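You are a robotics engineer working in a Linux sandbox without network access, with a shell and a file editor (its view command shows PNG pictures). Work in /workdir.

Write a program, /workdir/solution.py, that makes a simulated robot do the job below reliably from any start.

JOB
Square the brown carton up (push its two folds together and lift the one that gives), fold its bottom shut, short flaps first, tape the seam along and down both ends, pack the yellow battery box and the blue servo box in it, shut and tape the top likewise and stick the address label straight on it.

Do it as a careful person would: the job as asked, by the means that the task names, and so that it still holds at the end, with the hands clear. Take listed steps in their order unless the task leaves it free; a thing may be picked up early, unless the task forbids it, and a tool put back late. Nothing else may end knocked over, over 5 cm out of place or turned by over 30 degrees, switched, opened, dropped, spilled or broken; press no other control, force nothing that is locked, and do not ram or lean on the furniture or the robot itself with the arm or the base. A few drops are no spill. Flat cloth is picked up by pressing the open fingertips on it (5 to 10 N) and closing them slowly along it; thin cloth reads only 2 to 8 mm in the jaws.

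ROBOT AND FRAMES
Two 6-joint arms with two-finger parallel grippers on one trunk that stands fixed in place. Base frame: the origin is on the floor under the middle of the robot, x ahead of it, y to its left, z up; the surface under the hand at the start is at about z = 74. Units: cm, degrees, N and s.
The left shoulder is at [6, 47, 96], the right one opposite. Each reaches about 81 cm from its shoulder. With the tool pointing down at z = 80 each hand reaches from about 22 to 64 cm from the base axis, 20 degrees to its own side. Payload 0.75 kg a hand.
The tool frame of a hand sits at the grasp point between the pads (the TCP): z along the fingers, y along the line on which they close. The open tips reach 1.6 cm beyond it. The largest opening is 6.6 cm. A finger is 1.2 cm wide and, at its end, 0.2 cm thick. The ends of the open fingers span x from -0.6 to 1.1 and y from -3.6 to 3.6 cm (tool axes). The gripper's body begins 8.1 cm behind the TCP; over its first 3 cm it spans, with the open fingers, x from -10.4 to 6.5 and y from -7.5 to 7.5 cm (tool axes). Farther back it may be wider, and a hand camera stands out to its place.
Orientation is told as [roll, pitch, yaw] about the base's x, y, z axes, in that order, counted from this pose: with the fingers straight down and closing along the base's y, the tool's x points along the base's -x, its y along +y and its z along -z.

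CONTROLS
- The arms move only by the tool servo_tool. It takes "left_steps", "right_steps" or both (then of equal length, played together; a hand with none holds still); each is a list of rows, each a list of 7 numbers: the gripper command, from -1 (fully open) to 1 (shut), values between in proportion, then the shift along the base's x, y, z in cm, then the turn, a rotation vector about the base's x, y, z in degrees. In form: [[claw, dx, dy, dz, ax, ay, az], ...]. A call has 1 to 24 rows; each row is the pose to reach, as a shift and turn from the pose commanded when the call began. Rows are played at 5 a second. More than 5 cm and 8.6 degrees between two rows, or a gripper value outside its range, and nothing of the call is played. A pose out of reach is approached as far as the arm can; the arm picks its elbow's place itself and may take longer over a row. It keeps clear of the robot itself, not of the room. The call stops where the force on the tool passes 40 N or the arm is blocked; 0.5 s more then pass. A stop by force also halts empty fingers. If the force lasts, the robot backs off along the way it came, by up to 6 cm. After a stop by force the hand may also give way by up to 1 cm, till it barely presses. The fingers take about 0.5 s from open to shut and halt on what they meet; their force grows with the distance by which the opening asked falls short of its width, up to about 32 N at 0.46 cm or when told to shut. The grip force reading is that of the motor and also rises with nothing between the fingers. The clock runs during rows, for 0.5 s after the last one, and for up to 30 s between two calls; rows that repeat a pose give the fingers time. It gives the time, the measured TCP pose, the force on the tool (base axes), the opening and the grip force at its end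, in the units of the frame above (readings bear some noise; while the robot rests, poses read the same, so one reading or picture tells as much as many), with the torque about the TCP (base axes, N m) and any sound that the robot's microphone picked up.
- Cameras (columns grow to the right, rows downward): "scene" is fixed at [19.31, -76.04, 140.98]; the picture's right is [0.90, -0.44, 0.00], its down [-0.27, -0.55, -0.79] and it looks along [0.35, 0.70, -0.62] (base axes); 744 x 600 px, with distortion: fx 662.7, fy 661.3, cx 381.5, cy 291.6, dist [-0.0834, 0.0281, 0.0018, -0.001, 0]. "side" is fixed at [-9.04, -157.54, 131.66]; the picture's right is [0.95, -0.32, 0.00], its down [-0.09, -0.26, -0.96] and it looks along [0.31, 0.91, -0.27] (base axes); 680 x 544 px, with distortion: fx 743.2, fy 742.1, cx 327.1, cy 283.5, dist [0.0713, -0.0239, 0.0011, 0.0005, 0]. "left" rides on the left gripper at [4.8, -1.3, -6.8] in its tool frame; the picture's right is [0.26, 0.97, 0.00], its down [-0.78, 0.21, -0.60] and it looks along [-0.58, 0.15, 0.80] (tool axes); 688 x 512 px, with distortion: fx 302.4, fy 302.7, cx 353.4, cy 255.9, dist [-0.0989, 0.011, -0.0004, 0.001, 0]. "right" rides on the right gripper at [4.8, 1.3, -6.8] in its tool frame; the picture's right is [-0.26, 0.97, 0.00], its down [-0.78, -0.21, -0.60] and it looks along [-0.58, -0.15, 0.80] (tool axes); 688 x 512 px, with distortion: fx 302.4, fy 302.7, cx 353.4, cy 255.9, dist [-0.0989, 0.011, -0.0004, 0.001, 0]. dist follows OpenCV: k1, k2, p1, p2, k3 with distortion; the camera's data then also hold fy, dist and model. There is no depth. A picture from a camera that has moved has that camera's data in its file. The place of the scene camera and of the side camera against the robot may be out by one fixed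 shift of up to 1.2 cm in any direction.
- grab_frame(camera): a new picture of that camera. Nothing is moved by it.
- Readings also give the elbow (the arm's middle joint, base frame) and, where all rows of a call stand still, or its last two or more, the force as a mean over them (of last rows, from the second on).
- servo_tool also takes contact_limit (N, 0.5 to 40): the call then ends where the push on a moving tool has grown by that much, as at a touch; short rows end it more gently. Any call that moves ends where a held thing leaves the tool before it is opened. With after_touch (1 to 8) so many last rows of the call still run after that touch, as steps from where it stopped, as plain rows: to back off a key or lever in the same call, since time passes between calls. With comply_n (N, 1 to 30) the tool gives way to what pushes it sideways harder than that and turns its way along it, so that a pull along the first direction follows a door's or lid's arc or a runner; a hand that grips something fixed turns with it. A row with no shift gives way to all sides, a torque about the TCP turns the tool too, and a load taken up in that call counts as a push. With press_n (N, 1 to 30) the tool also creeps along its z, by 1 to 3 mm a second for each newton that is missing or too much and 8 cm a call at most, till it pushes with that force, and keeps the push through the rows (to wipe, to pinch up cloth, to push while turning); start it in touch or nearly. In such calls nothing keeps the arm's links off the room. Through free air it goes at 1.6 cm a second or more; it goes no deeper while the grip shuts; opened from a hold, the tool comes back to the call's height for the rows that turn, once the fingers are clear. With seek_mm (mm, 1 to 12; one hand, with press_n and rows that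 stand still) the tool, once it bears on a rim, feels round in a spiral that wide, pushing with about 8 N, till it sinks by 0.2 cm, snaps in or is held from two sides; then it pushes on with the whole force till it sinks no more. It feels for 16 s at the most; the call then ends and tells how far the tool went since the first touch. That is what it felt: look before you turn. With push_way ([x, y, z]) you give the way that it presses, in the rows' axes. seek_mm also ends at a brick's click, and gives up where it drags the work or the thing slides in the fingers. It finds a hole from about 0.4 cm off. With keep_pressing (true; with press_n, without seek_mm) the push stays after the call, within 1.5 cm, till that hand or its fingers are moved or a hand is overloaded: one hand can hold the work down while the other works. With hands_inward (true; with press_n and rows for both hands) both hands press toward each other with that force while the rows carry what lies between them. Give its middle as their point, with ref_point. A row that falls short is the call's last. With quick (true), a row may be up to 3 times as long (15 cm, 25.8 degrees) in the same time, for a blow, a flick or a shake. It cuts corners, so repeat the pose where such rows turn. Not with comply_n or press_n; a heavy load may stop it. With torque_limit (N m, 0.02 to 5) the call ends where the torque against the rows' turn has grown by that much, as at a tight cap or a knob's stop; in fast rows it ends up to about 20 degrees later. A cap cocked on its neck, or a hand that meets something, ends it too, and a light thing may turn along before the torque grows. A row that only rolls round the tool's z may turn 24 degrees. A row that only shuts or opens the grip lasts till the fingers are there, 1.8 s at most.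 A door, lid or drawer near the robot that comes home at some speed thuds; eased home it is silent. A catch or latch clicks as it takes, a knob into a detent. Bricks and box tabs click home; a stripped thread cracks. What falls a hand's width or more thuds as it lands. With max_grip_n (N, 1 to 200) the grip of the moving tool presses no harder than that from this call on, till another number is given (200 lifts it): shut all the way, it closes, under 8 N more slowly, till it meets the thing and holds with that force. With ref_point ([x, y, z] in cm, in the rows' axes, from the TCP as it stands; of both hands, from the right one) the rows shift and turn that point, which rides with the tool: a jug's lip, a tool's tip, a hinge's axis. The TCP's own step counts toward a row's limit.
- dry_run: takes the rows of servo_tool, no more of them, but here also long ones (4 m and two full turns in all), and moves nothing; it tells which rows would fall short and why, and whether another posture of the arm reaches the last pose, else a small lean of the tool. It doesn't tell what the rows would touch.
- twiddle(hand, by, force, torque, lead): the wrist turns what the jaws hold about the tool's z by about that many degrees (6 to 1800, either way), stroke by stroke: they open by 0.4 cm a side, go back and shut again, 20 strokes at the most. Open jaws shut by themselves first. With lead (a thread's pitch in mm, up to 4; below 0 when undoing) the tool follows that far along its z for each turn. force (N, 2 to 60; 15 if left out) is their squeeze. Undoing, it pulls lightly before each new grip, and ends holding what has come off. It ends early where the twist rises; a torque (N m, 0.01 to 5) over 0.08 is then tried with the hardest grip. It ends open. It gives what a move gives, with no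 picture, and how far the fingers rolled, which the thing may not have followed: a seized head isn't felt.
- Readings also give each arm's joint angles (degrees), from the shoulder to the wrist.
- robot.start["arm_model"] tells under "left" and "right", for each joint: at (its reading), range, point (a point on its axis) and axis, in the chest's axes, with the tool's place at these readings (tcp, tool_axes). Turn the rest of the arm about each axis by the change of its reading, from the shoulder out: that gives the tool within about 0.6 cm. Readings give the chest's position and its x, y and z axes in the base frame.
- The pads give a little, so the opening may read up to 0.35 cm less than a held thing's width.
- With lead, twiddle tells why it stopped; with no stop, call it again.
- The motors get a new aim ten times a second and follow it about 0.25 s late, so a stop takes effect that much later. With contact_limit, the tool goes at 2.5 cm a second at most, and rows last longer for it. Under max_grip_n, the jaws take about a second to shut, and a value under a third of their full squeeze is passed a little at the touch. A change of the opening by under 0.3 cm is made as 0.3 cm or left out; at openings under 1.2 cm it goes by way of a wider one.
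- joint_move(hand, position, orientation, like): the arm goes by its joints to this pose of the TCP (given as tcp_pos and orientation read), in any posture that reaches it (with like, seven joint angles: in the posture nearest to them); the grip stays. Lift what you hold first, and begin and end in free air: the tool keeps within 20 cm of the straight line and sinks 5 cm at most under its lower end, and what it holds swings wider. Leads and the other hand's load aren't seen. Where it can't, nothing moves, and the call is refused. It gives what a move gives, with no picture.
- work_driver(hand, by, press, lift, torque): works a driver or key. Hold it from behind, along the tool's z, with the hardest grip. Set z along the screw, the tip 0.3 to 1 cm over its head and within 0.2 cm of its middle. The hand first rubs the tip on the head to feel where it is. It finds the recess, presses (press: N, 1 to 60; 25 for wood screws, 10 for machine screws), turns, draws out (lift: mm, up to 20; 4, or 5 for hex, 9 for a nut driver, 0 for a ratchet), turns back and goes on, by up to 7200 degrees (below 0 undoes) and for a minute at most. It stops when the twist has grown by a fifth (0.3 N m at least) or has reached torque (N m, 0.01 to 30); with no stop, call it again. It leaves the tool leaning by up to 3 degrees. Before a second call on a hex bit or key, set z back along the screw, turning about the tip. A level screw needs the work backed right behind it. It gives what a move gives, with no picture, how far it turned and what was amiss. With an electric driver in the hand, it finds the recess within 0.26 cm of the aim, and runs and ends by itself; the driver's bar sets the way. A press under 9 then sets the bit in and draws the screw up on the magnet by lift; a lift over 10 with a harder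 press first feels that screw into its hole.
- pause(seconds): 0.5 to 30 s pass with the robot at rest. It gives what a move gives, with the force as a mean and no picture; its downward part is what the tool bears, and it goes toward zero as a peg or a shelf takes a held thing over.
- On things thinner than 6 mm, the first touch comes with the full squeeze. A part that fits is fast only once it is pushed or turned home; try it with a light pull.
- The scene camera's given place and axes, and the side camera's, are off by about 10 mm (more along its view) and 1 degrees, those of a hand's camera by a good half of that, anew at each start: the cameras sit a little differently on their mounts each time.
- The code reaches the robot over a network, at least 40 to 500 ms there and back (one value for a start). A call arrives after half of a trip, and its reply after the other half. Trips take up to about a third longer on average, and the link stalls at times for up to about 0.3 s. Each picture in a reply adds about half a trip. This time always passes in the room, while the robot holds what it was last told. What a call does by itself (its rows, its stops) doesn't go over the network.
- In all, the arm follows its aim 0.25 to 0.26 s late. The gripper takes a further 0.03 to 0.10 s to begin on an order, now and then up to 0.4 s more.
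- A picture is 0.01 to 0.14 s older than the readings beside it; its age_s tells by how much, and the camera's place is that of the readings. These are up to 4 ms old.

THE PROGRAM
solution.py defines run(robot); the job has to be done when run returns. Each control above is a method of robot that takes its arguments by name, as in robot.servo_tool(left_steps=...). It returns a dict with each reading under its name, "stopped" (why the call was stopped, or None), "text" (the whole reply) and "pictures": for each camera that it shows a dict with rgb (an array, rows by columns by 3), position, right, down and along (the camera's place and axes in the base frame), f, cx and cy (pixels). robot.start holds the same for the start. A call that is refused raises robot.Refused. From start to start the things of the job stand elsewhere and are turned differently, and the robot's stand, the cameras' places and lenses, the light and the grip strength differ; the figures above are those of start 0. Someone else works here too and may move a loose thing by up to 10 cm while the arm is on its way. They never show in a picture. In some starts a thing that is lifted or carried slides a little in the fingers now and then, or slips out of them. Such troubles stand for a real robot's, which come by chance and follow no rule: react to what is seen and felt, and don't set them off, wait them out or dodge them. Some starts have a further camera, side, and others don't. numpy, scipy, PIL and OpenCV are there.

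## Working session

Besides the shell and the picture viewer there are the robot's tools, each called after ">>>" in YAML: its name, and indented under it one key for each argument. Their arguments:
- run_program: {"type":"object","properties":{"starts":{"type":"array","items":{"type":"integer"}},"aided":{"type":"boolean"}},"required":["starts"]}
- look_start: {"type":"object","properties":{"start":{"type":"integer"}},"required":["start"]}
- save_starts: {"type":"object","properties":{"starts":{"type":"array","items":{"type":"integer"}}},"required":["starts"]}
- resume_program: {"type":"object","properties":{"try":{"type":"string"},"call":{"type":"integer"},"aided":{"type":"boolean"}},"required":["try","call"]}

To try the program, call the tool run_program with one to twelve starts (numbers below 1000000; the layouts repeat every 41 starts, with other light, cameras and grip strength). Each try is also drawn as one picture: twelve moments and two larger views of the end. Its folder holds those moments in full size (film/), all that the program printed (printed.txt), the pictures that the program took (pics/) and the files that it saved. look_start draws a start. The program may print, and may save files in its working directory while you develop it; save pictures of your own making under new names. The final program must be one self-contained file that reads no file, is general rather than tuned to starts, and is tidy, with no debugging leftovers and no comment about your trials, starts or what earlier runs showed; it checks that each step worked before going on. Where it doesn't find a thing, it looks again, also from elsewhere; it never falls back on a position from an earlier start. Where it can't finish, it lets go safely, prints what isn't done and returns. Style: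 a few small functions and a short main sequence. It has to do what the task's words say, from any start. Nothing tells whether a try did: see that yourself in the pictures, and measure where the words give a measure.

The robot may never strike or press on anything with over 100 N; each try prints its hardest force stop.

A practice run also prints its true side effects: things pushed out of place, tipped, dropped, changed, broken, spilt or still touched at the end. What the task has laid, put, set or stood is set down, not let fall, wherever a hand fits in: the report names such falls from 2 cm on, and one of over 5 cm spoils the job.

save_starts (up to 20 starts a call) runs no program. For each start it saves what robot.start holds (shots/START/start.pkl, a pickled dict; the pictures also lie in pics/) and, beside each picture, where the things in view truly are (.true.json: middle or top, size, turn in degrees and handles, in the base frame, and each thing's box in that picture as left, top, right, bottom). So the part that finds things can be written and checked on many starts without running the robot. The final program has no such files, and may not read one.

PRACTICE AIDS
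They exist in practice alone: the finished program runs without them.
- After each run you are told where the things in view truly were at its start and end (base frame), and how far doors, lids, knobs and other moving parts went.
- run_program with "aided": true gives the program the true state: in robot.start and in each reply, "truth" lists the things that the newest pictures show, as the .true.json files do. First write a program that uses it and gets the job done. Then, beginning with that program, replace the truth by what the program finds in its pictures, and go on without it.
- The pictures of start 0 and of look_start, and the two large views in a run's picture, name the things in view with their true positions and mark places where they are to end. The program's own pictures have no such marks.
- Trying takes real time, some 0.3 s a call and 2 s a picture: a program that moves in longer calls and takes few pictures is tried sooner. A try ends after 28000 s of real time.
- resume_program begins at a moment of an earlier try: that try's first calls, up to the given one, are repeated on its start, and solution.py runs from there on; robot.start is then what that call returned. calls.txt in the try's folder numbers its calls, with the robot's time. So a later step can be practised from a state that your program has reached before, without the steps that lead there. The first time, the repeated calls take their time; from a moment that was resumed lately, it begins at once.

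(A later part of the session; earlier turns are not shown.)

```bash
cd /workdir && cut -c1-200 runs/113_start16/log.txt; echo; echo '#### 24'; sed -n '/== 3/,/== 4/p' runs/113_start24/log.txt | cut -c1-200
```

```text
== 0 finding the things (t=0)
CAL 5408 1210 [ 639  517 1081 1173 1215 1037 1167  301  403  731  900  870  352  430] 0.046 [0.04 1.14] 
 [[-0.52 -0.06  0.13 -0.91  1.42  2.87 -0.74  0.41  1.14 -0.32  0.15 -0.19]
 [ 1.53  0.26 -0.5  -1.06 -2.18 -1.21 -0.47 -0.14 -0.3  -0.56 -0.88 -0.05]]
   carton [ 49.99 -17.39 -99.67] [ 49.83 -17.33 -99.59] 0.8633396964459495
   fits [ 44.79 -50.28   8.83] 1.06
   fits [ 48.73   2.15 -96.92] 1.26
   fits [35.39 -0.26  5.51] 1.41 [35.4  -0.25  5.56] 1.39
   fits [35.52  9.26  4.44] 1.34
gauge [ 0.05 -0.14  1.3 ] ['carton', 'gun', 'label', 'yellow', 'blue'] [ 0.32  0.02 -0.09 -0.06 -0.02  0.02 -0.03  0.02 -0.08  0.  ]
CKPT s0 call 65 time 186.6
== 1 moving the tape gun aside (t=187)
   fits [ 44.76 -50.43   8.04] 1.03 [ 36.3  -50.37  19.05] 0.33
   seen gun [ 44.76 -50.43   8.04] err [ 0.06 -0.09] -0.3 z 76.9
   fits [ 44.81 -50.54   7.7 ] 1.06
   fits [ 44.82 -62.96   2.66] 1.00
   seen gun [ 44.82 -62.96   2.66] err [-0.06 -0.02] 0.4 z 76.9
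CKPT s1 call 84 time 225.9
== 2 moving the boxes aside (t=226)
   fits [35.31 -0.39  5.37] 1.73 [35.39 -0.38  5.93] 1.58
   seen yellow [35.31 -0.39  5.37] err [-0.05 -0.15] 0.1 z 75.7
   grasp [(np.float64(0.3), 'right', (0, 0.0), 0), (np.float64(0.6), 'right', (0, 0.0), 0)]
   fits [35.37 -0.36  5.43] 1.66
   fits [35.53  9.28  4.38] 1.62
   seen blue [35.53  9.28  4.38] err [0.09 0.01] 0.1 z 75.4
   grasp [(np.float64(3.9), 'right', (-30, -1.05), 0), (np.float64(4.0), 'right', (30, 1.05), 0)]
   fits [35.41  9.17  4.58] 1.38
CKPT s2 call 125 time 327.5
== 3 squaring the carton up (t=328)
   fits [ 49.91 -17.36 -99.63   1.96  -3.42] 0.88 [ 49.91 -17.35 -99.63   1.83  -3.41] 0.88
[133] seen R(6.9 -9.2 18.6) lag(0.0 -0.2 -0.2) F(5 -4 -1) lw=2 lsr=7 C(50.2 -17.3 74.2) -100 t0
[137] pressed R(11.9 0.2 1.3) lag(0.1 -0.2 -1.1) F(6 -9 22) lw=2 lsr=7 C(50.2 -17.3 74.2) -100 t0
[140] dragged R(11.5 -4.8 1.3) lag(-0.2 -1.1 -1.1) F(8 -0 15) lw=2 lsr=7 C(50.2 -17.3 74.2) -100 t0
CKPT s2 call 142 time 364.3
   fits [ 38.2  -16.61 -66.45   3.44   1.56] 0.83 [ 37.99 -16.65 -66.07   1.92  -3.13] 0.85
[150] seen R(7.2 -9.5 18.7) lag(0.1 0.0 -0.4) F(1 6 1) lw=2 lsr=7 C(50.2 -17.3 74.2) -100 t0
[154] pressed R(12.1 0.2 1.2) lag(-0.1 -0.2 -1.0) F(1 -10 26) lw=2 lsr=7 C(50.2 -17.3 74.2) -100 t0
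[156] dragged R(12.2 -0.0 1.3) lag(-0.5 -0.6 -1.1) F(6 -11 20) lw=2 lsr=7 C(50.2 -17.3 74.2) -100 t0
CKPT s2 call 158 time 396.2
   fits [ 36.46 -17.43 -59.93   2.04  -2.  ] 0.85 [ 36.47 -17.43 -59.93   1.97  -1.91] 0.85
[166] seen R(7.4 -9.5 18.8) lag(-0.0 0.0 -0.4) F(1 6 0) lw=2 lsr=7 C(50.2 -17.3 74.2) -100 t0
a pose is out of reach
FAILED at ['1171 square_up', '1099 prise_open', '301 travel']
[166]  R(7.4 -9.9 18.8) lag(-0.0 0.0 -0.4) F(1 6 0) lw=2 lsr=7 C(50.2 -17.3 74.2) -100 t0
   fits [ 36.89 -17.16 -60.06   1.96  -1.98] 0.84 [ 36.87 -17.19 -60.16   2.19  -2.01] 0.83
[181] seen R(7.3 -9.4 18.5) lag(-0.1 -0.1 -0.1) F(0 7 0) lw=2 lsr=7 C(50.2 -17.3 74.2) -100 t0
a pose is out of reach
FAILED at ['1171 square_up', '1099 prise_open', '301 travel']
[181]  R(7.4 -9.9 18.5) lag(-0.1 -0.1 -0.1) F(0 7 0) lw=2 lsr=7 C(50.2 -17.3 74.2) -100 t0
GAVE UP

#### 24
== 3 squaring the carton up (t=409)
   fits [  49.43   -3.74 -135.13    1.41   -2.4 ] 0.89 [  49.45   -3.73 -135.1     1.37   -1.92] 0.88
[154] seen R(7.7 -9.6 18.0) lag(-0.2 0.0 0.3) F(11 3 -2) lw=2 C(49.6 -4.0 74.2) -135 t0
[159] pressed R(11.7 -0.1 1.2) lag(0.3 0.1 -1.0) F(7 0 14) lw=2 C(49.8 -3.8 74.2) -135 t0
[162] dragged R(13.7 6.5 1.2) lag(0.5 0.1 -1.0) F(5 -1 10) lw=2 C(42.9 -6.0 74.3) -90 t1
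CKPT s2 call 164 time 454.9
   fits [ 32.17  -0.89 -82.88   9.7   -7.17] 0.23 [ 42.64  -5.98 -89.55   2.84  -2.24] 0.72
[172] seen R(6.9 -9.4 18.6) lag(-0.0 -0.1 -0.3) F(-2 9 0) lw=2 C(42.8 -6.1 74.2) -89 t0
[177] pressed R(11.8 0.2 1.2) lag(0.2 -0.2 -1.0) F(3 -2 18) lw=2 C(42.9 -5.9 74.3) -89 t1
[179] dragged R(11.8 1.5 1.2) lag(0.6 -0.3 -1.0) F(2 -4 10) lw=2 C(41.0 -6.7 74.4) -77 t1
CKPT s2 call 181 time 491.7
   fits [ 40.76  -6.76 -78.4    2.74   0.78] 0.92 [ 40.77  -6.74 -78.44   2.9    0.95] 0.91
[189] seen R(7.3 -9.5 18.8) lag(-0.0 0.0 -0.2) F(-1 9 0) lw=2 C(40.9 -6.9 74.2) -78 t0
[193] pressed R(12.0 0.3 1.2) lag(-0.0 -0.3 -1.0) F(8 -11 17) lw=2 C(41.0 -6.7 74.2) -78 t0
[195] dragged R(11.5 1.4 1.2) lag(0.5 -0.6 -1.0) F(1 -5 12) lw=2 C(40.6 -6.6 74.3) -74 t1
CKPT s2 call 197 time 526.7
   fits [ 40.29  -6.76 -74.33   2.86   1.2 ] 0.89 [ 40.29  -6.75 -74.37   2.82   0.68] 0.89
[205] seen R(7.2 -9.5 18.7) lag(0.0 -0.1 -0.2) F(-1 9 0) lw=2 C(40.4 -6.8 74.2) -74 t0
[210] pressed R(11.9 0.2 1.2) lag(0.1 -0.2 -1.0) F(2 -3 22) lw=2 C(40.4 -6.8 74.2) -73 t0
[212] dragged R(11.7 0.9 1.2) lag(0.5 -0.5 -1.0) F(1 -7 11) lw=2 C(39.7 -7.1 74.3) -68 t1
CKPT s2 call 214 time 563.3
   fits [ 39.34  -7.33 -68.72   3.03   1.69] 0.92 [ 39.34  -7.32 -68.7    3.01   1.39] 0.92
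[222] seen R(7.3 -9.5 18.6) lag(-0.0 0.0 -0.1) F(-1 9 0) lw=2 C(39.5 -7.4 74.2) -68 t0
[227] pressed R(12.0 0.2 1.2) lag(-0.0 -0.2 -1.0) F(2 -3 19) lw=2 C(39.6 -7.3 74.2) -68 t0
[229] dragged R(11.9 0.6 1.2) lag(0.1 -0.3 -1.0) F(2 -8 10) lw=2 C(39.5 -7.3 74.3) -67 t1
CKPT s2 call 231 time 599.1
   fits [ 39.35  -7.32 -67.94   2.92   1.31] 0.89 [ 39.36  -7.31 -67.97   2.88   1.15] 0.89
[239] seen R(7.4 -9.4 18.8) lag(-0.2 -0.1 -0.2) F(-1 9 -0) lw=2 C(39.4 -7.4 74.2) -67 t0
[245] pressed R(12.0 0.2 1.2) lag(-0.0 -0.2 -1.0) F(2 -6 19) lw=2 C(39.5 -7.3 74.2) -67 t0
[247] dragged R(11.8 0.8 1.2) lag(0.2 -0.6 -1.0) F(3 -10 13) lw=2 C(39.3 -7.2 74.3) -65 t1
CKPT s2 call 249 time 636.3
   fits [ 39.24  -7.21 -65.32   2.8    1.03] 0.89 [ 39.26  -7.22 -65.35   2.96   1.17] 0.89
[257] seen R(7.2 -9.6 18.9) lag(0.0 0.0 -0.3) F(-1 8 -0) lw=2 C(39.3 -7.3 74.2) -65 t0
   confirm [ 0.29 -1.09  1.21] 0.67
   felt right -0.1
[279] at edge L(3.1 -1.9 1.1) lag(-1.1 -0.1 -2.1) F(-7 -1 14) R(13.2 -9.6 1.6) lag(0.1 0.1 0.3) F(2 -8 5) lw=2 C(39.9 -8.3 74.2) -64 t0
[281] flap 15 L(3.1 -1.7 1.1) lag(-1.1 -0.3 -2.1) F(-5 1 13) R(13.5 -9.1 3.3) lag(-0.2 0.5 1.0) F(-1 -3 -12) bbf=-12 lw=2 rbf=1 C(40.0 -8.2 74.2) -63 t0
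[283] flap 30 L(3.1 -1.7 1.1) lag(-1.1 -0.3 -2.1) F(-3 -0 13) R(13.5 -8.6 4.8) lag(-0.3 0.7 1.1) F(-0 -5 -11) bbf=-25 lw=2 rbf=1 C(40.1 -8.2 74.2) -63 t0
[285] flap 45 L(3.1 -1.5 1.1) lag(-1.1 -0.5 -2.1) F(-3 2 13) R(13.6 -7.5 6.2) lag(-0.4 0.7 1.2) F(1 -6 -9) bbf=-38 lw=2 rbf=1 C(40.2 -8.1 74.2) -62 t0
[287] flap 55 L(3.1 -1.4 1.1) lag(-1.1 -0.6 -2.1) F(-3 1 13) R(13.5 -6.6 7.0) lag(-0.2 0.7 1.2) F(1 -6 -8) bbf=-47 lw=2 rbf=1 C(40.3 -8.1 74.2) -62 t0
[289] flap off L(3.1 -1.4 1.1) lag(-1.1 -0.6 -2.1) F(-4 1 13) R(13.4 -12.5 3.3) lag(-0.1 -0.0 0.4) F(-3 6 -7) bbf=-22 lw=2 rbf=1 C(40.3 -8.1 74.2) -62 t0
[294] pinned L(3.1 -1.4 1.1) lag(-1.1 -0.6 -2.0) F(-3 1 13) R(16.5 -8.9 0.5) lag(-0.2 0.0 -0.3) F(2 -14 18) bbf=-22 lw=2 C(40.3 -8.1 74.2) -61 t0
   felt left -0.13
[304] ready L(-7.8 -4.7 2.6) lag(-0.1 -0.1 -0.0) F(-7 -1 3) R(16.4 -8.6 0.4) lag(-0.1 -0.3 -0.2) F(1 -3 7) bbf=-22 lw=2 C(40.0 -7.8 74.5) -60 t2
[306] under L(-5.8 -4.6 2.9) lag(0.4 -0.1 0.4) F(-13 -0 2) R(16.6 -8.5 0.4) lag(-0.3 -0.4 -0.2) F(2 -2 6) bbf=-22 lw=4 C(40.5 -8.5 74.8) -60 t4
[308] lifted L(-2.3 -4.5 12.7) lag(0.2 -0.1 0.5) F(-12 -1 1) R(16.6 -8.4 0.4) lag(-0.3 -0.4 -0.2) F(3 -1 5) bbf=-22 lw=34 rbf=2 C(41.3 -10.2 79.9) -60 t34
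[310] lowered L(-9.6 -4.9 3.4) lag(0.1 0.1 0.2) F(8 2 -5) R(16.6 -8.4 0.4) lag(-0.3 -0.4 -0.2) F(2 -1 7) bbf=-22 lw=9 C(40.8 -8.8 75.7) -61 t9
[312] out L(-9.6 -4.9 3.4) lag(0.1 0.1 0.1) F(6 2 -5) R(16.5 -14.6 2.8) lag(-0.1 0.2 0.2) F(-0 5 -8) bbf=-22 lw=8 C(40.7 -8.7 74.2) -61 t0
CKPT s2 call 314 time 747.7
the carton does not open
FAILED at ['1175 square_up']
[314]  L(-9.5 -4.7 20.8) lag(-0.0 -0.1 0.2) F(1 -0 -5) R(16.4 -14.8 20.9) lag(0.1 0.4 0.1) F(-0 0 -5) bbf=-22 lw=8 C(40.7 -8.7 74.2) -61 t0
   fits [ 40.63  -8.64 -61.69   9.37 -18.93] 0.93 [ 40.65  -8.62 -61.68   9.17  -3.67] 0.87
[335] seen R(7.3 -9.7 19.9) lag(-0.2 -0.0 -0.2) F(-2 8 -1) bbf=-22 lw=8 C(40.7 -8.7 74.2) -61 t0
[342] closed in L(-10.3 -0.6 1.0) lag(0.0 0.1 0.0) F(-6 -0 3) R(23.7 -0.5 1.7) lag(-0.0 -0.0 -0.1) F(3 11 -3) bbf=-22 lw=8 C(40.5 -8.2 74.2) -61 t0
[344] at 30 L(-10.3 -0.6 1.0) lag(-0.0 0.1 0.0) F(-6 -0 6) R(22.6 -0.7 5.9) lag(-0.6 0.2 -0.1) F(6 12 -2) bbf=-22 lw=24 C(40.4 -8.3 74.3) -62 t1
[346] at 60 L(-10.3 -0.6 0.9) lag(-0.0 0.1 0.1) F(-9 0 6) R(18.1 -0.5 11.4) lag(-0.9 -0.0 -0.4) F(5 -2 -3) bbf=-22 lw=56 C(40.6 -8.5 74.2) -61 t0
[348] at 80 L(-10.3 -0.6 0.9) lag(-0.0 0.1 0.1) F(-8 -1 4) R(13.8 -0.4 13.6) lag(-0.8 -0.1 -0.7) F(6 -11 6) bbf=-22 lw=78 C(40.8 -8.8 74.2) -61 t0
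[350] at 97 L(-10.3 -0.6 0.8) lag(0.0 0.1 0.2) F(-6 0 3) R(9.7 -0.3 14.1) lag(-0.4 -0.2 -0.8) F(5 -10 5) bbf=-22 lw=95 C(40.9 -8.9 74.2) -61 t0
[352] L away L(-22.3 -0.7 16.0) lag(-0.0 0.2 0.0) F(8 1 -4) R(9.6 -0.3 14.1) lag(-0.3 -0.2 -0.8) F(4 -10 6) bbf=-22 lw=96 C(40.9 -8.9 74.2) -61 t0
[354] at 115 L(-22.4 -0.8 16.0) lag(0.1 0.3 -0.0) F(7 1 -4) R(5.1 -0.4 12.9) lag(0.0 -0.1 -0.7) F(4 -9 6) bbf=-22 lw=115 C(40.9 -8.9 74.2) -61 t0
[356] at 125 L(-22.4 -0.8 16.0) lag(0.1 0.3 -0.0) F(6 1 -3) R(2.9 -0.4 11.6) lag(0.2 -0.1 -0.4) F(6 -10 4) bbf=-22 lw=127 C(40.9 -8.9 74.2) -61 t0
[358] at 130 L(-22.5 -0.8 16.0) lag(0.2 0.3 -0.0) F(5 1 -4) R(1.9 -0.4 10.6) lag(0.1 -0.1 -0.2) F(8 -12 3) bbf=-22 lw=132 C(40.9 -9.1 74.2) -61 t0
[360] at 135 L(-22.5 -0.8 16.0) lag(0.2 0.3 -0.0) F(5 1 -3) R(1.5 -0.4 10.2) lag(-0.3 -0.1 -0.6) F(9 -15 6) bbf=-22 lw=135 C(41.0 -9.1 74.2) -61 t0
[362] back L(-22.5 -0.8 16.1) lag(0.2 0.3 -0.1) F(5 0 -4) R(13.8 -0.5 16.2) lag(0.1 -0.0 -0.2) F(-3 12 0) bbf=-22 lw=86 C(40.9 -9.0 74.2) -61 t0
CKPT s2 call 364 time 843.0
   fits [ 40.75  -8.87 -61.92  86.25 -20.95] 0.85 [ 40.74  -8.9  -61.76  86.36 -21.14] 0.86
[374] seen bbf=-22 lw=86 C(40.9 -9.0 74.2) -61 t0
CKPT s3 call 375 time 874.6
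== 4 standing it up (t=875)
```

View /workdir/runs/113_start13/film.png

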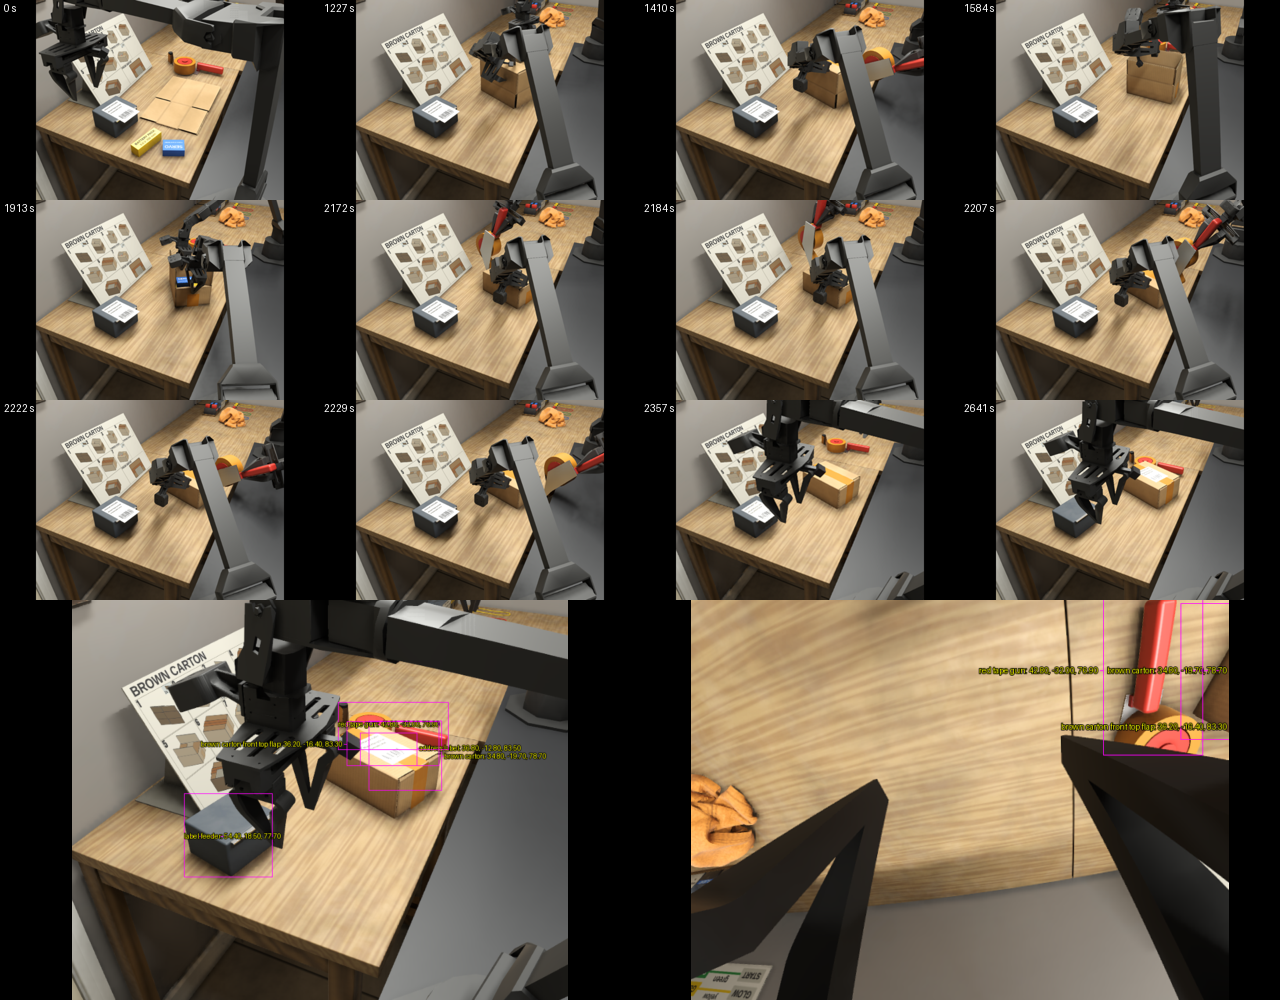

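```bash
cd /workdir && echo '#### 38'; sed -n '/== 2/,/== 3/p' runs/113_start38/log.txt | cut -c1-220;  echo '#### 13'; sed -n '/== 2/,/== 4/p' runs/113_start13/log.txt | cut -c1-200 | head -70; ls runs/113_start13/*fail* runs/113_start38/*fail*
```

```text
#### 38
== 2 moving the boxes aside (t=226)
   fits [59.13 -1.   58.76] 1.47
   seen blue [59.13 -1.   58.76] err [-0.13 -0.06] 0.3 z 75.4
   grasp [(np.float64(4.4), 'right', (45, 0.0), 0), (np.float64(5.2), 'right', (-45, 0.0), 0)]
   fits [ 59.16  -0.97 238.43] 1.53
    ![98] stopped in row 3 (right hand): the force on the tool passed its limit at 44 N (the reading
a move was cut short (stopped in row 3 (right hand): the force on the tool passed its limit at 44 N (the readings are from after the stop); the commanded pose is now the measured one)
FAILED at ['985 park_boxes', '976 park_box', '949 put_box', '295 check']
[98]  lw=2 C(38.9 1.0 74.2) -100 t0
   fits
   fits
   fits
   fits
   fits
   fits
   fits [ 36.06 -43.55  85.44] 1.48
   seen blue [ 36.06 -43.55  85.44] err [-0.23 -0.13] -0.0 z 75.4
   grasp [(np.float64(0.4), 'right', (0, 0.0), 0), (np.float64(0.5), 'right', (0, 0.0), 0)]
   fits [ 36.02 -43.46  85.4 ] 1.53
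   fits [49.32 15.44 91.72] 1.81 [49.32 15.45 91.76] 1.81
   seen yellow [49.32 15.44 91.72] err [-0.11 -0.04] 0.3 z 75.7
   grasp [(np.float64(12.9), 'left', (15, 0.0), 20), (np.float64(13.1), 'left', (15, -2.05), 20)]
   fits [ 49.35  15.51 271.46] 1.63
   fits [31.75 -0.23 60.71] 1.81 [31.75 -0.23 60.68] 1.81
   seen yellow [31.75 -0.23 60.71] err [-0.2  -0.08] 0.3 z 76.9
   grasp [(np.float64(0.0), 'right', (0, 0.0), 0), (np.float64(1.0), 'right', (0, 2.05), 0)]
   fits [31.77 -0.16 61.02] 1.54
CKPT s2 call 211 time 542.2
== 3 squaring the carton up (t=542)
#### 13
== 2 moving the boxes aside (t=257)
   fits [29.68 22.29 24.01] 1.62
   seen blue [29.68 22.29 24.01] err [0.02 0.07] -0.4 z 75.4
   grasp [(np.float64(5.4), 'left', (0, 0.0), 0), (np.float64(5.5), 'left', (0, 0.0), 0)]
   fits [29.74 22.36 23.91] 1.53
   fits [31.63 -0.15 30.23] 1.62
   seen blue [31.63 -0.15 30.23] err [-0.09  0.01] -0.2 z 76.6
   grasp [(np.float64(0.2), 'right', (0, 0.0), 0), (np.float64(0.7), 'right', (0, 0.0), 0)]
   fits [31.65 -0.16 30.44] 1.51
   fits [38.76 23.88 73.64] 1.78
   seen yellow [38.76 23.88 73.64] err [0.12 0.09] -0.8 z 75.7
   grasp [(np.float64(5.4), 'left', (0, 0.0), 0), (np.float64(5.5), 'left', (0, 0.0), 0)]
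   fits [ 38.74  23.84 253.84] 1.44
   fits
   fits
   fits
   fits
   fits
   fits [34.61 -2.67 57.94] 0.76 [32.88 -5.42 58.11] 0.43
   seen yellow [34.61 -2.67 57.94] err [ 2.5  -2.41] -2.5 z 76.9
   grasp [(np.float64(0.0), 'right', (0, 0.0), 0), (np.float64(1.0), 'right', (0, 2.05), 0)]
   fits [34.56 -2.74 60.12] 0.70
the yellow box is not in the fingers
FAILED at ['985 park_boxes', '973 park_box', '933 pick_box']
[191]  R(5.2 -1.6 3.0) lag(-0.1 -0.2 0.0) F(-0 -3 16) lw=2 C(37.1 2.9 74.2) -91 t0
   fits [32.5   0.63 46.68] 1.09 [30.39 -1.6  46.7 ] 0.71
   seen yellow [32.5   0.63 46.68] err [-0.11  0.38] -0.7 z 76.9
   grasp [(np.float64(0.1), 'right', (0, 0.0), 0), (np.float64(0.8), 'right', (0, 0.0), 0)]
   fits [33.24  0.68 47.33] 0.78
CKPT s2 call 217 time 604.5
== 3 squaring the carton up (t=604)
   fits [ 37.     2.8  -90.71   2.88   1.8 ] 0.83 [ 36.99   2.79 -90.71   2.95   1.46] 0.83
[224] seen R(7.1 -9.3 18.3) lag(0.1 -0.2 0.1) F(4 -1 0) lw=2 C(37.1 2.9 74.2) -91 t0
[229] pressed R(11.7 0.1 1.2) lag(0.3 -0.1 -1.0) F(6 -4 18) lw=2 C(37.3 3.1 74.2) -91 t0
[231] dragged R(20.5 7.7 1.2) lag(0.6 -0.5 -1.0) F(5 -7 2) lw=2 C(38.3 -6.1 74.2) -64 t0
CKPT s2 call 233 time 637.7
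   fits [ 38.02  -6.29 -63.06   2.62   1.09] 0.86 [ 38.02  -6.3  -63.07   2.78   1.46] 0.85
[241] seen R(7.3 -9.5 18.8) lag(-0.0 -0.0 -0.3) F(-1 7 0) lw=2 C(38.3 -6.1 74.2) -63 t0
   confirm [ 0.19 -0.81  0.42] 0.67
    ![255] stopped in row 5 (right hand): the force on the tool passed its limit at 42 N (the reading
a move was cut short (stopped in row 5 (right hand): the force on the tool passed its limit at 42 N (the readings are from after the stop); the commanded pose is now the measured one)
FAILED at ['1171 square_up', '1104 prise_open', '1059 lift_flap', '327 feel', '295 check']
[255]  L(2.6 -1.9 1.3) lag(-0.6 -0.1 -1.7) F(-5 0 4) R(12.8 -11.1 1.5) lag(0.0 0.0 0.0) F(-0 -5 10) lw=2 C(38.5 -6.8 74.2) -63 t0
   fits [ 38.3   -6.68 -63.17   1.69  -1.93] 0.85 [ 38.31  -6.67 -63.22   1.51  -1.53] 0.84
[275] seen R(7.3 -9.6 18.6) lag(-0.0 0.1 -0.0) F(-2 7 -1) lw=2 C(38.6 -6.5 74.2) -64 t0
   confirm [ 0.4  -0.89  0.55] 0.67
   felt right -0.1
[294] at edge L(3.1 -2.0 1.3) lag(-1.1 -0.0 -1.9) F(-7 -1 12) R(13.0 -9.6 1.8) lag(0.1 0.1 0.1) F(1 -8 6) lw=2 C(39.1 -7.4 74.2) -63 t0
[296] flap 15 L(3.2 -1.9 1.3) lag(-1.2 -0.1 -1.9) F(-2 -0 10) R(13.2 -9.2 3.5) lag(-0.2 0.7 0.8) F(1 -4 -11) bbf=-13 lw=2 C(39.2 -7.4 74.2) -63 t0
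[298] flap 30 L(3.2 -1.8 1.3) lag(-1.2 -0.2 -1.9) F(-1 0 11) R(13.3 -8.7 5.0) lag(-0.2 0.8 0.9) F(1 -4 -11) bbf=-26 lw=2 C(39.2 -7.3 74.2) -62 t0
[300] flap 45 L(3.2 -1.6 1.3) lag(-1.2 -0.4 -1.9) F(-0 1 11) R(13.3 -7.5 6.4) lag(-0.3 0.8 1.0) F(1 -5 -9) bbf=-39 lw=2 C(39.4 -7.2 74.2) -62 t0
[302] flap 55 L(3.2 -1.5 1.3) lag(-1.2 -0.5 -1.9) F(-3 1 12) R(13.3 -6.6 7.2) lag(-0.3 0.7 1.0) F(1 -4 -8) bbf=-48 lw=2 C(39.4 -7.2 74.2) -61 t0
[304] flap off L(3.2 -1.5 1.3) lag(-1.2 -0.5 -1.9) F(-2 2 11) R(13.2 -12.6 3.7) lag(-0.1 0.1 0.0) F(-3 4 -5) bbf=-22 lw=2 C(39.4 -7.2 74.2) -61 t0
[308] pinned L(3.2 -1.5 1.3) lag(-1.2 -0.5 -1.9) F(-3 -0 11) R(16.3 -8.8 0.5) lag(-0.2 -0.1 -0.4) F(2 -13 19) bbf=-22 lw=2 C(39.4 -7.1 74.2) -60 t0
   felt left 0.01
[317] ready L(-8.0 -4.5 2.7) lag(-0.1 0.0 0.0) F(-4 0 2) R(16.2 -8.5 0.3) lag(-0.2 -0.4 -0.2) F(1 -4 9) bbf=-22 lw=2 C(39.4 -6.9 74.5) -60 t2
[319] under L(-6.3 -4.1 2.9) lag(0.7 -0.3 0.6) F(-20 1 3) R(16.6 -8.4 0.3) lag(-0.6 -0.5 -0.2) F(6 -3 9) bbf=-22 lw=3 C(39.8 -7.3 74.8) -60 t3
[321] lifted L(-2.5 -4.3 13.3) lag(0.3 -0.1 0.0) F(-13 -0 -0) R(16.9 -8.4 0.3) lag(-0.8 -0.5 -0.2) F(5 -4 11) bbf=-22 fbf=1 lw=36 rbf=3 C(40.7 -9.1 80.2) -59 t36
[323] lowered L(-9.7 -4.3 3.6) lag(0.0 -0.2 0.1) F(7 1 -6) R(16.8 -8.4 0.4) lag(-0.8 -0.5 -0.2) F(5 -4 9) bbf=-21 fbf=1 lw=8 C(40.1 -7.5 75.5) -61 t7
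[325] out L(-9.8 -4.2 3.6) lag(0.1 -0.3 0.1) F(7 1 -5) R(16.2 -14.4 2.8) lag(-0.1 0.0 0.2) F(-0 5 -7) bbf=-21 fbf=1 lw=7 C(39.8 -7.4 74.2) -62 t0
CKPT s2 call 327 time 820.5
   fits [ 39.64  -7.48 -61.38   8.23 -18.79] 0.82 [ 39.63  -7.46 -61.36   8.24 -18.93] 0.81
[338] seen R(7.3 -9.8 19.8) lag(-0.1 0.0 -0.2) F(-2 8 -0) bbf=-21 fbf=1 lw=7 C(39.8 -7.4 74.2) -62 t0
[345] closed in L(-10.2 -0.5 1.0) lag(-0.1 -0.0 0.1) F(-6 -1 4) R(23.9 -0.3 1.5) lag(-0.3 -0.2 -0.1) F(4 9 -5) bbf=-21 fbf=1 lw=8 C(39.7 -7.2 74.2) -62 t0
[347] at 30 L(-10.2 -0.5 0.9) lag(-0.1 -0.0 0.1) F(-9 -0 6) R(22.8 -0.4 6.0) lag(-0.8 -0.1 -0.2) F(7 9 -2) bbf=-21 fbf=1 lw=27 C(39.8 -7.3 74.2) -62 t0
[349] at 60 L(-10.2 -0.4 0.9) lag(-0.1 -0.1 0.2) F(-11 -0 8) R(18.3 -0.2 11.6) lag(-1.1 -0.3 -0.6) F(6 -2 -1) bbf=-21 fbf=1 lw=57 C(39.9 -7.4 74.2) -61 t0
[351] at 80 L(-10.2 -0.4 0.8) lag(-0.1 -0.1 0.2) F(-9 -1 6) R(13.8 -0.2 13.8) lag(-0.8 -0.3 -0.8) F(6 -12 8) bbf=-21 fbf=1 lw=79 C(40.1 -7.6 74.2) -62 t0
[353] at 97 L(-10.3 -0.4 0.7) lag(-0.0 -0.1 0.3) F(-5 0 2) R(9.6 -0.1 14.1) lag(-0.3 -0.4 -0.9) F(4 -9 7) bbf=-21 fbf=1 lw=97 C(40.3 -7.7 74.2) -62 t0
[355] L away L(-22.2 -0.4 15.9) lag(-0.1 -0.1 0.1) F(7 2 -2) R(9.5 -0.1 14.1) lag(-0.2 -0.4 -0.8) F(4 -8 6) bbf=-21 fbf=1 lw=97 C(40.3 -7.7 74.2) -62 t0
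[357] at 115 L(-22.3 -0.5 15.8) lag(0.0 0.0 0.2) F(6 2 -3) R(5.2 -0.2 12.9) lag(-0.0 -0.3 -0.6) F(4 -10 5) bbf=-21 fbf=1 lw=116 C(40.2 -7.7 74.2) -62 t0
runs/113_start13/191_fail_scene.png
runs/113_start13/192_fail_side.png
runs/113_start13/193_fail_left.png
runs/113_start13/194_fail_right.png
runs/113_start13/255_fail_scene.png
runs/113_start13/256_fail_side.png
runs/113_start13/257_fail_left.png
runs/113_start13/258_fail_right.png
runs/113_start38/098_fail_scene.png
runs/113_start38/099_fail_side.png
runs/113_start38/100_fail_left.png
runs/113_start38/101_fail_right.png
```

```bash
cd /workdir && sed -n '/== 4/,/== 10/p' runs/113_start24/log.txt | grep -v "heard: rip" | cut -c1-190
```

```text
== 4 standing it up (t=875)
   fits [ 40.82  -8.9  -61.77  86.38 -20.46] 0.85 [ 40.81  -8.9  -61.69  86.33 -19.93] 0.85
[383] seen bbf=-22 lw=86 C(40.9 -9.0 74.2) -61 t0
[389] pinched 0.24 [  62.5    7.6  133.8 -112.6   33.3   46. ] R(0.8 -6.9 16.1) lag(0.1 -0.2 -0.1) F(3 -4 2) bbf=-30 ftf=1 lw=86 C(40.9 -8.9 74.2) -61 t1
[391] tilt 15 [ 56.3   0.6 116.1 -31.6  33.8 -41.2] R(1.1 -6.4 21.5) lag(-0.1 -0.1 0.2) F(1 -1 -5) bbf=-30 ftf=2 lw=84 C(36.1 -11.3 78.2) -61 t21
[393] tilt 30 [ 51.1   8.7  92.5  -6.5  63.3 -68.4] R(1.1 -5.5 24.3) lag(-0.0 -0.0 0.3) F(3 -8 -2) bbf=-29 ftf=2 lw=83 C(31.3 -14.1 81.9) -59 t43
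[395] tilt 50 [ 47.1  28.   59.9   2.1  98.7 -76.8] bbf=-24 ftf=1 lw=83 C(26.3 -17.5 87.7) -57 t72
[397] tilt 67 [ 46.3  37.1  49.3   4.  108.5 -78.6] R(0.9 -4.0 23.3) lag(-0.1 -0.1 0.5) F(4 -15 -6) bbf=-24 ftf=1 lw=83 C(25.4 -18.4 87.6) -55 t81
[399] tilt 79 [ 46.1  40.4  46.    2.1 101.6 -79.3] R(0.5 -0.2 21.4) lag(-0.0 -0.2 0.5) F(4 -15 -4) bbf=-17 ftf=1 lw=83 C(28.9 -16.0 85.6) -55 t80
[401] tilt 90 [ 45.8  41.5  48.1   0.9  92.2 -79.7] R(0.3 2.6 19.2) lag(-0.2 -0.1 0.3) F(3 -7 4) bbf=-2 lw=83 C(30.7 -15.0 85.7) -55 t90
CKPT s4 call 405 time 936.2
== 5 folding the short bottom flaps (t=936)
   standing [ 37.01 -11.38 -55.48  83.25   1.85  -0.63 -15.74  -0.12] 0.89
[413] seen bbf=-12 lw=83 C(30.8 -15.0 85.6) -55 t90
[422] near L(-4.7 -0.1 15.7) lag(-0.4 0.1 -0.9) F(16 -3 4) R(10.0 -0.1 19.4) lag(0.1 0.1 -0.1) F(-1 2 0) bbf=-12 lbf=112 lw=89 C(31.1 -15.6 85.8) -55 t90
[426] over L(-9.6 1.5 22.4) lag(-0.1 -0.0 0.1) F(-16 4 -4) R(10.1 -0.0 19.4) lag(0.1 0.0 -0.2) F(-0 2 -2) bbf=-12 lbf=58 lw=89 C(31.1 -15.6 85.8) -54 t90
[428] down L(-9.9 1.4 13.5) lag(-0.1 0.1 -0.7) F(3 -1 7) R(10.1 -0.0 19.5) lag(0.1 0.0 -0.2) F(0 3 -2) bbf=-12 lbf=123 lw=89 rbf=-1 C(31.1 -15.6 85.8) -54 t90
[430] closed 0.8 L(-10.0 1.5 12.9) lag(-0.0 0.0 -0.1) F(2 0 4) R(10.0 -0.0 19.5) lag(0.2 0.0 -0.3) F(-2 1 -2) bbf=-12 lbf=170 lw=89 rbf=-2 C(31.1 -15.5 85.9) -54 t90
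[435] far L(-8.4 1.6 13.6) lag(0.1 -0.2 -0.1) F(-8 1 1) R(4.6 0.1 15.3) lag(0.5 -0.1 -0.5) F(-2 3 8) bbf=-12 lbf=116 lw=87 rbf=121 C(30.9 -15.0 85.6) -54 t90
[438] over L(-8.4 1.6 13.6) lag(0.1 -0.2 -0.0) F(-5 1 0) R(9.6 1.4 22.6) lag(0.1 0.1 -0.1) F(1 11 2) bbf=-12 ftf=1 lbf=116 lw=88 rbf=64 C(30.8 -15.1 85.6) -55 t90
[440] down L(-8.3 1.6 13.6) lag(0.0 -0.2 -0.1) F(-12 2 -0) R(10.0 1.6 13.1) lag(0.0 -0.2 -0.3) F(-1 2 6) bbf=-12 lbf=116 lw=87 rbf=130 C(30.8 -15.1 85.6) -55 t90
    ![441] stopped in row 2 (right hand): the held thing left the tool; the commanded pose is now the stopped in row 2 (right hand): the held thing left the tool; the commanded pose is now t
[443] closed 0.73 L(-8.3 1.6 13.7) lag(-0.0 -0.1 -0.1) F(-6 1 -1) R(10.0 1.4 12.6) lag(0.0 0.1 -0.0) F(-1 5 -2) bbf=-12 lbf=117 lw=88 rbf=169 C(30.8 -15.6 85.6) -55 t90
[447] off bbf=-12 lbf=96 lw=88 rbf=100 C(30.7 -15.4 85.6) -55 t90
CKPT s4 call 448 time 1036.5
   standing [ 36.66 -11.37 -55.46  87.86   1.67 101.64 -16.16  98.27] 1.01
[459] seen bbf=-12 lbf=96 lw=88 rbf=100 C(30.7 -15.4 85.6) -55 t90
CKPT s5 call 460 time 1071.1
== 6 shutting and taping the bottom (t=1071)
   standing [ 36.7  -11.4  -55.4   87.64   1.72 101.65 -15.25  97.21] 1.01
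[468] seen bbf=-12 lbf=96 lw=88 rbf=100 C(30.7 -15.4 85.6) -55 t90
[473] turned R(4.5 -6.2 19.9) lag(0.1 0.0 0.1) F(-1 -0 2) bbf=-12 fbf=-1 lbf=96 lw=87 rbf=100 C(34.2 -18.8 85.8) -20 t90
   standing [ 36.84 -12.   -20.48  87.14   0.23 101.92 -10.84  97.33] 0.98
[483] seen bbf=-12 fbf=-1 lbf=96 lw=87 rbf=100 C(34.1 -18.8 85.6) -20 t90
[493] L folded L(-3.8 5.0 13.9) lag(-0.4 0.1 -1.5) F(3 2 13) R(-0.5 -7.3 20.4) lag(0.1 0.2 -0.4) F(1 0 1) bbf=91 btf=1 lbf=96 lw=87 rbf=100 C(34.0 -18.9 85.8) -20 t91
[502] R folds L(-3.8 4.9 13.8) lag(-0.4 0.2 -1.4) F(-2 5 14) R(-4.7 -2.4 16.9) lag(-0.2 -0.4 -1.1) F(-1 -5 16) bbf=91 btf=2 fbf=90 lbf=96 lw=87 rbf=100 C(34.0 -19.0 85.6) -20 t90
[509] L across L(-3.8 -1.7 16.4) lag(-0.7 0.4 -3.5) F(1 0 18) R(-4.7 -2.3 16.9) lag(-0.2 -0.5 -1.1) F(-1 -2 14) bbf=89 btf=3 fbf=91 lbf=101 lw=87 rbf=100 C(34.0 -18.9 85.6) -20 t90
   standing [ 36.65 -12.37 -20.83  87.13  90.75 101.92  90.22  97.33] 0.92
[518] seen L(-3.8 -1.8 16.4) lag(-0.7 0.5 -3.4) F(-1 2 20) bbf=89 fbf=91 ftf=3 lbf=104 lw=87 rbf=100 C(33.8 -19.3 85.6) -20 t90
CKPT s5 call 519 time 1224.8
   fits [ 44.79 -57.83  -0.3 ] 1.03
   seen gun [ 44.79 -57.83  -0.3 ] err [-0.06 -0.09] -0.9 z 76.9
   fits [ 44.73 -57.69   0.78] 1.05
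   seat [49.28 -0.19  0.19  0.03 -0.16] 1.06
[546]  aim(8.6 0.0 -4.2) hand(10.8 -0.5 -4.2) true(12.0 -0.3 -3.9) rot(1 0 3) F(14 10 -3) w 2.2 q(20 43 -52) C(0.1 -0.3) 0 89 -1 91 4
[548]  aim(8.3 0.0 -3.5) hand(10.3 -0.8 -3.6) true(11.8 -0.5 -3.3) rot(2 0 5) F(8 2 -9) w 2.24 q(18 45 -50) C(0.1 -0.3) 0 89 -1 91 4
[550]  aim(8.3 0.0 -1.5) hand(10.1 -0.9 -1.8) true(11.8 -0.5 -1.5) rot(2 0 5) F(6 1 -11) w 2.24 q(18 48 -49) C(0.1 -0.3) 0 89 -1 91 4
[552]  aim(8.6 0.0 0.3) hand(9.6 -0.4 0.4) true(11.1 -0.2 0.7) rot(1 0 4) F(-3 -6 -8) w 2.24 q(18 52 -47) C(0.1 -0.3) 0 89 -1 91 4
[554]  aim(9.4 -0.0 1.6) hand(9.4 -0.2 1.5) true(9.7 0.0 1.6) rot(-1 0 1) F(-6 -8 -11) w 2.17 q(18 55 -46) C(0.1 -0.3) 0 89 -1 91 4
[556]  aim(8.4 0.0 1.2) hand(8.4 0.2 1.1) true(8.6 0.6 1.1) rot(2 1 0) F(7 9 1) w 2.17 q(17 54 -44) C(0.1 -0.2) 0 89 -0 91 3
[558]  aim(8.4 0.0 -1.0) hand(8.6 0.9 0.9) true(8.6 0.6 1.0) rot(-1 -1 -0) F(3 6 9) w 2.17 q(19 49 -46) C(0.1 -0.2) 0 90 -0 91 3
[560]  aim(0.5 0.0 -1.0) hand(1.4 0.6 0.9) true(1.6 0.2 1.0) rot(0 -2 0) F(4 6 7) w 2.17 q(3 43 -28) C(0.1 -0.2) 0 90 -0 91 3
[563] L aside aim(0.5 0.0 -1.0) hand(1.2 0.6 0.9) true(1.3 0.1 1.0) rot(1 -2 0) F(2 3 4) w 2.17 q(3 43 -28) C(0.1 -0.2) 0 90 -0 91 3
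[565]  aim(-5.0 -0.0 -0.8) hand(-4.1 0.5 0.9) true(-3.7 -0.2 1.0) rot(0 -2 0) F(3 6 5) w 2.17 q(-13 44 -10) C(0.1 -0.2) 0 91 0 91 3
[567]  aim(-11.0 0.0 -0.8) hand(-10.0 0.4 0.9) true(-9.7 -0.3 1.0) rot(1 -2 0) F(3 -6 1) w 2.17 q(-24 47 5) C(0.1 -0.2) 0 91 0 91 3
[569]  aim(-12.5 0.0 0.7) hand(-12.3 -0.2 0.9) true(-11.9 -0.9 1.1) rot(-0 -2 1) F(1 -8 -10) w 2.17 q(-24 52 8) C(0.1 -0.2) 0 91 0 91 3
[571]  aim(-13.5 -0.0 0.7) hand(-13.5 -0.1 0.9) true(-13.2 -0.8 1.1) rot(1 -2 0) F(4 -8 -8) w 2.17 q(-43 58 24) C(0.1 -0.2) 0 91 0 91 3
[573]  aim(-14.0 -0.0 0.7) hand(-14.0 -0.3 0.8) true(-13.9 -0.9 0.9) rot(1 -2 -0) F(6 -7 -6) w 2.17 q(-59 69 34) C(0.1 -0.2) 0 91 0 91 3
[575]  aim(-14.0 0.0 0.5) hand(-13.9 -0.2 0.7) true(-13.9 -0.7 0.8) rot(0 -2 -0) F(7 -6 -5) w 2.17 q(-71 79 40) C(0.1 -0.2) 0 91 0 91 3
[577]  aim(-14.0 0.4 -1.2) hand(-13.9 0.4 -1.1) true(-13.8 -0.2 -1.0) rot(0 -2 -0) F(-1 0 -1) w 2.17 q(-72 78 42) C(0.1 -0.2) 0 91 0 91 3
[579]  aim(-11.5 0.8 -1.5) hand(-11.5 0.8 -1.5) true(-11.4 0.2 -1.3) rot(0 -1 -0) F(-7 8 -6) w 2.17 q(-73 75 43) C(0.1 -0.2) 0 91 0 91 3
[581]  aim(-9.6 0.8 -1.5) hand(-10.5 1.0 -1.9) true(-11.4 0.0 -2.8) rot(1 -3 -4) F(-11 8 -5) w 2.24 q(-74 73 45) C(0.1 -0.2) 0 91 0 91 3
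[583]  aim(-9.6 0.8 -2.0) hand(-10.5 1.1 -2.2) true(-11.4 0.3 -3.3) rot(2 -3 -4) F(-6 1 -0) w 2.24 q(-75 72 46) C(0.1 -0.2) 0 91 0 91 3
[585]  aim(-9.6 0.8 -4.4) hand(-10.3 1.1 -4.6) true(-11.4 0.3 -5.8) rot(2 -3 -5) F(-6 1 -1) w 2.27 q(-76 71 50) C(0.1 -0.2) 0 91 0 91 3
[587]  aim(-14.0 0.0 -4.4) hand(-13.9 0.0 -4.2) true(-14.9 -0.8 -5.4) rot(2 -3 -5) F(6 -7 -4) w 2.27 q(-73 77 48) C(0.1 -0.2) 0 91 0 91 3
[589]  aim(-17.5 -0.0 -1.0) hand(-17.4 -0.0 -1.1) true(-18.6 -0.9 -1.9) rot(1 -3 -5) F(-2 -1 -10) w 2.27 q(-63 74 39) C(0.1 -0.2) 0 91 0 91 3
    ![590]  heard: snap
[591]  aim(-17.5 -0.0 5.0) hand(-17.4 0.1 5.0) true(-18.3 0.1 4.7) rot(-0 0 -4) F(-2 -0 -8) w 2.24 q(-42 69 22) C(0.1 -0.2) 0 91 0 91 3
[593]  aim(-5.0 -20.0 8.0) hand(-4.8 -19.9 8.4) true(-5.7 -19.8 8.4) rot(-0 0 -4) F(1 2 -7) w 2.2 q(14 71 -38) C(0.1 -0.2) 0 91 0 91 3
   standing [ 36.56 -12.39 -20.77  87.38  90.   101.92  90.    97.33] 0.93
[617] seen bbf=91 fbf=90 ftf=2 lbf=96 lw=87 rbf=100 C(33.9 -19.2 85.6) -20 t90
   tape 1 [ 0.61  0.6   0.6   0.59  0.57  0.56  0.53  0.51  0.49  0.44  0.4   0.36  0.71  0.7   0.7   0.71  0.52  0.   -0.   -0.    0.01  0.01]
   tape -1 [0.77 0.77 0.76 0.76 0.75 0.75 0.74 0.73 0.73 0.71 0.69 0.68 0.78 0.78 0.76 0.76 0.75 0.74 0.7  0.14 0.   0.01]
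CKPT s6 call 627 time 1447.5
== 7 turning the carton over (t=1448)
   standing [ 36.57 -12.4  -20.84  87.39  90.   101.92  90.    97.33] 0.87
[635] seen bbf=91 fbf=90 ftf=2 lbf=96 lw=87 rbf=100 C(33.9 -19.2 85.6) -20 t90
[643] (10.2 7.2 8.0 0.0) l lag(-0.2 -0.2 0.0) rot(0 0 -0) F9 q(92 72 65) r lag(0.1 0.1 0.3) rot(1 -1 0) F-9 q(131 82 9) C (0.3 -0.1 11.6) ends (20.4 -0.2 0.0) sides (0.7 14.4 0.0)
[645] (10.2 7.0 8.0 0.0) l lag(-0.5 -0.6 0.0) rot(0 0 -0) F12 q(92 72 65) r lag(-0.1 0.3 0.3) rot(1 -1 1) F-12 q(131 82 9) C (0.5 0.1 11.6) ends (20.4 -0.3 0.0) sides (0.8 14.4 0.0)
[647] (10.2 6.7 8.0 0.0) l lag(-0.7 -1.0 0.0) rot(0 0 -1) F16 q(92 72 65) r lag(-0.2 0.4 0.3) rot(1 -1 1) F-16 q(132 82 9) C (0.7 0.3 11.6) ends (20.4 -0.4 0.0) sides (0.9 14.3 0.0)
[649] (14.0 6.7 0.0 0.0) l lag(-1.2 -0.7 0.5) rot(-1 0 -1) F9 q(129 61 40) r lag(-0.6 0.7 0.3) rot(1 -1 1) F-14 q(98 88 24) C (1.0 -0.1 15.2) ends (20.3 -0.4 0.0) sides (0.9 14.4 -0.4)
[652] (9.0 6.7 0.0 180.0) l lag(-1.1 -0.7 0.4) rot(-2 -0 -1) F20 q(130 63 -143) r lag(-0.6 0.8 0.1) rot(-0 -1 2) F-16 q(98 90 -163) C (1.0 -0.3 7.3) ends (-20.4 0.5 0.1) sides (-0.4 14.3 0.0
[655] (6.2 6.7 10.0 180.0) l lag(-0.8 -0.7 0.2) rot(-2 0 -0) F26 q(122 54 -138) r lag(-0.5 0.6 -0.1) rot(-0 -0 1) F-21 q(95 80 -160) C (0.7 -0.1 4.7) ends (-20.4 0.2 0.0) sides (-0.5 14.4 0.
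[657] (7.2 10.0 25.0 180.0) l lag(-0.0 0.0 0.1) rot(-1 0 0) F-6 q(102 44 -122) r lag(0.2 -0.0 0.3) rot(-0 -0 0) F1 q(82 68 -149) C (0.7 -0.2 4.7) ends (-20.4 0.3 0.0) sides (-0.6 14.3 0.0)
[659] (25.0 13.0 25.0 180.0) l lag(-0.0 0.1 -0.2) rot(-1 0 0) F-0 q(78 46 -90) r lag(0.5 -0.0 0.3) rot(-0 -1 0) F1 q(68 81 -117) C (0.7 -0.2 4.7) ends (-20.4 0.3 0.0) sides (-0.6 14.3 0.0)
   standing [ 36.6  -15.09  -0.89  93.06   2.03  -3.27   0.83   1.29] 0.87
[671] seen C(37.0 -22.3 78.7) 180 t90
[678] turned R(-5.2 -1.4 13.6) lag(-0.2 0.0 -0.2) F(0 -0 2) ftf=-1 C(31.5 -16.5 79.0) 124 t90
   standing [ 37.17 -12.05 -56.03  92.28   0.22   0.97   1.42   0.91] 0.93
[689] seen R(-8.4 -9.4 23.7) lag(-0.1 -0.2 0.3) F(7 -5 -0) ftf=-1 C(31.5 -16.5 78.7) 124 t90
CKPT s7 call 690 time 1597.9
== 8 packing the yellow box (t=1598)
   standing [ 37.23 -12.12 -56.15  92.96   0.24   1.81   1.75   1.25] 0.92
[698] seen R(-8.5 -9.5 23.9) lag(-0.1 -0.0 0.0) F(5 -3 -0) ftf=-1 C(31.5 -16.5 78.7) 124 t90
   fits [ 48.03 -42.86  64.85] 1.73 [ 51.04 -33.57  79.19] 0.49
   seen yellow [ 48.03 -42.86  64.85] err [-0.26  0.04] -0.8 z 75.7
   grasp [(np.float64(0.3), 'right', (0, 0.0), 0), (np.float64(0.6), 'right', (0, 0.0), 0)]
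   fits [ 48.05 -42.86  65.06] 1.62
   fits [ 47.8  -43.17  19.69] 1.81 [ 51.95 -37.    74.32] 0.46
   seen yellow [ 47.8  -43.17  19.69] err [-0.3   0.04] 0.1 z 75.7
   fits [ 47.84 -43.17  19.72] 1.64
   slip [-0.07  0.    0.09 -0.44] 1.55
[732] down R(0.1 3.2 2.3) lag(-0.1 -0.0 -0.2) F(-1 3 1) ftf=-1 C(31.5 -16.5 78.7) 124 t90
      box (1.0 0.8 2.4) -36 0 age 0
   fits [ 37.76 -11.86  33.47] 1.81 [43.74 -7.83 34.65] 0.50
   packed at [  0.08   0.59 -74.  ] [ 37.76 -11.86  33.47]
CKPT s8 call 738 time 1709.5
== 9 packing the blue box (t=1710)
   standing [ 37.26 -12.13 -56.05  91.68  -0.09   2.69   1.42   0.04] 0.95
[746] seen ftf=-1 C(31.5 -16.5 78.7) 124 t90
   fits [ 35.02 -43.01  84.39] 1.63
   seen blue [ 35.02 -43.01  84.39] err [-0.28  0.13] -0.2 z 75.4
   fits [ 35.07 -42.95  84.56] 1.43
   slip [ 0.16 -0.03 -0.03 -1.05] 1.49
[763] down R(-0.2 3.2 5.3) lag(0.2 -0.0 -0.2) F(-1 2 3) ftf=-1 C(31.5 -16.5 78.7) 124 t90
      box (1.5 1.9 5.6) -35 0 age 0
   fits [ 38.62 -11.01  34.59] 1.40
   packed at [ -0.16   1.76 -74.  ] [ 38.62 -11.01  34.59]
CKPT s9 call 769 time 1783.3
== 10 folding the short top flaps (t=1783)
```

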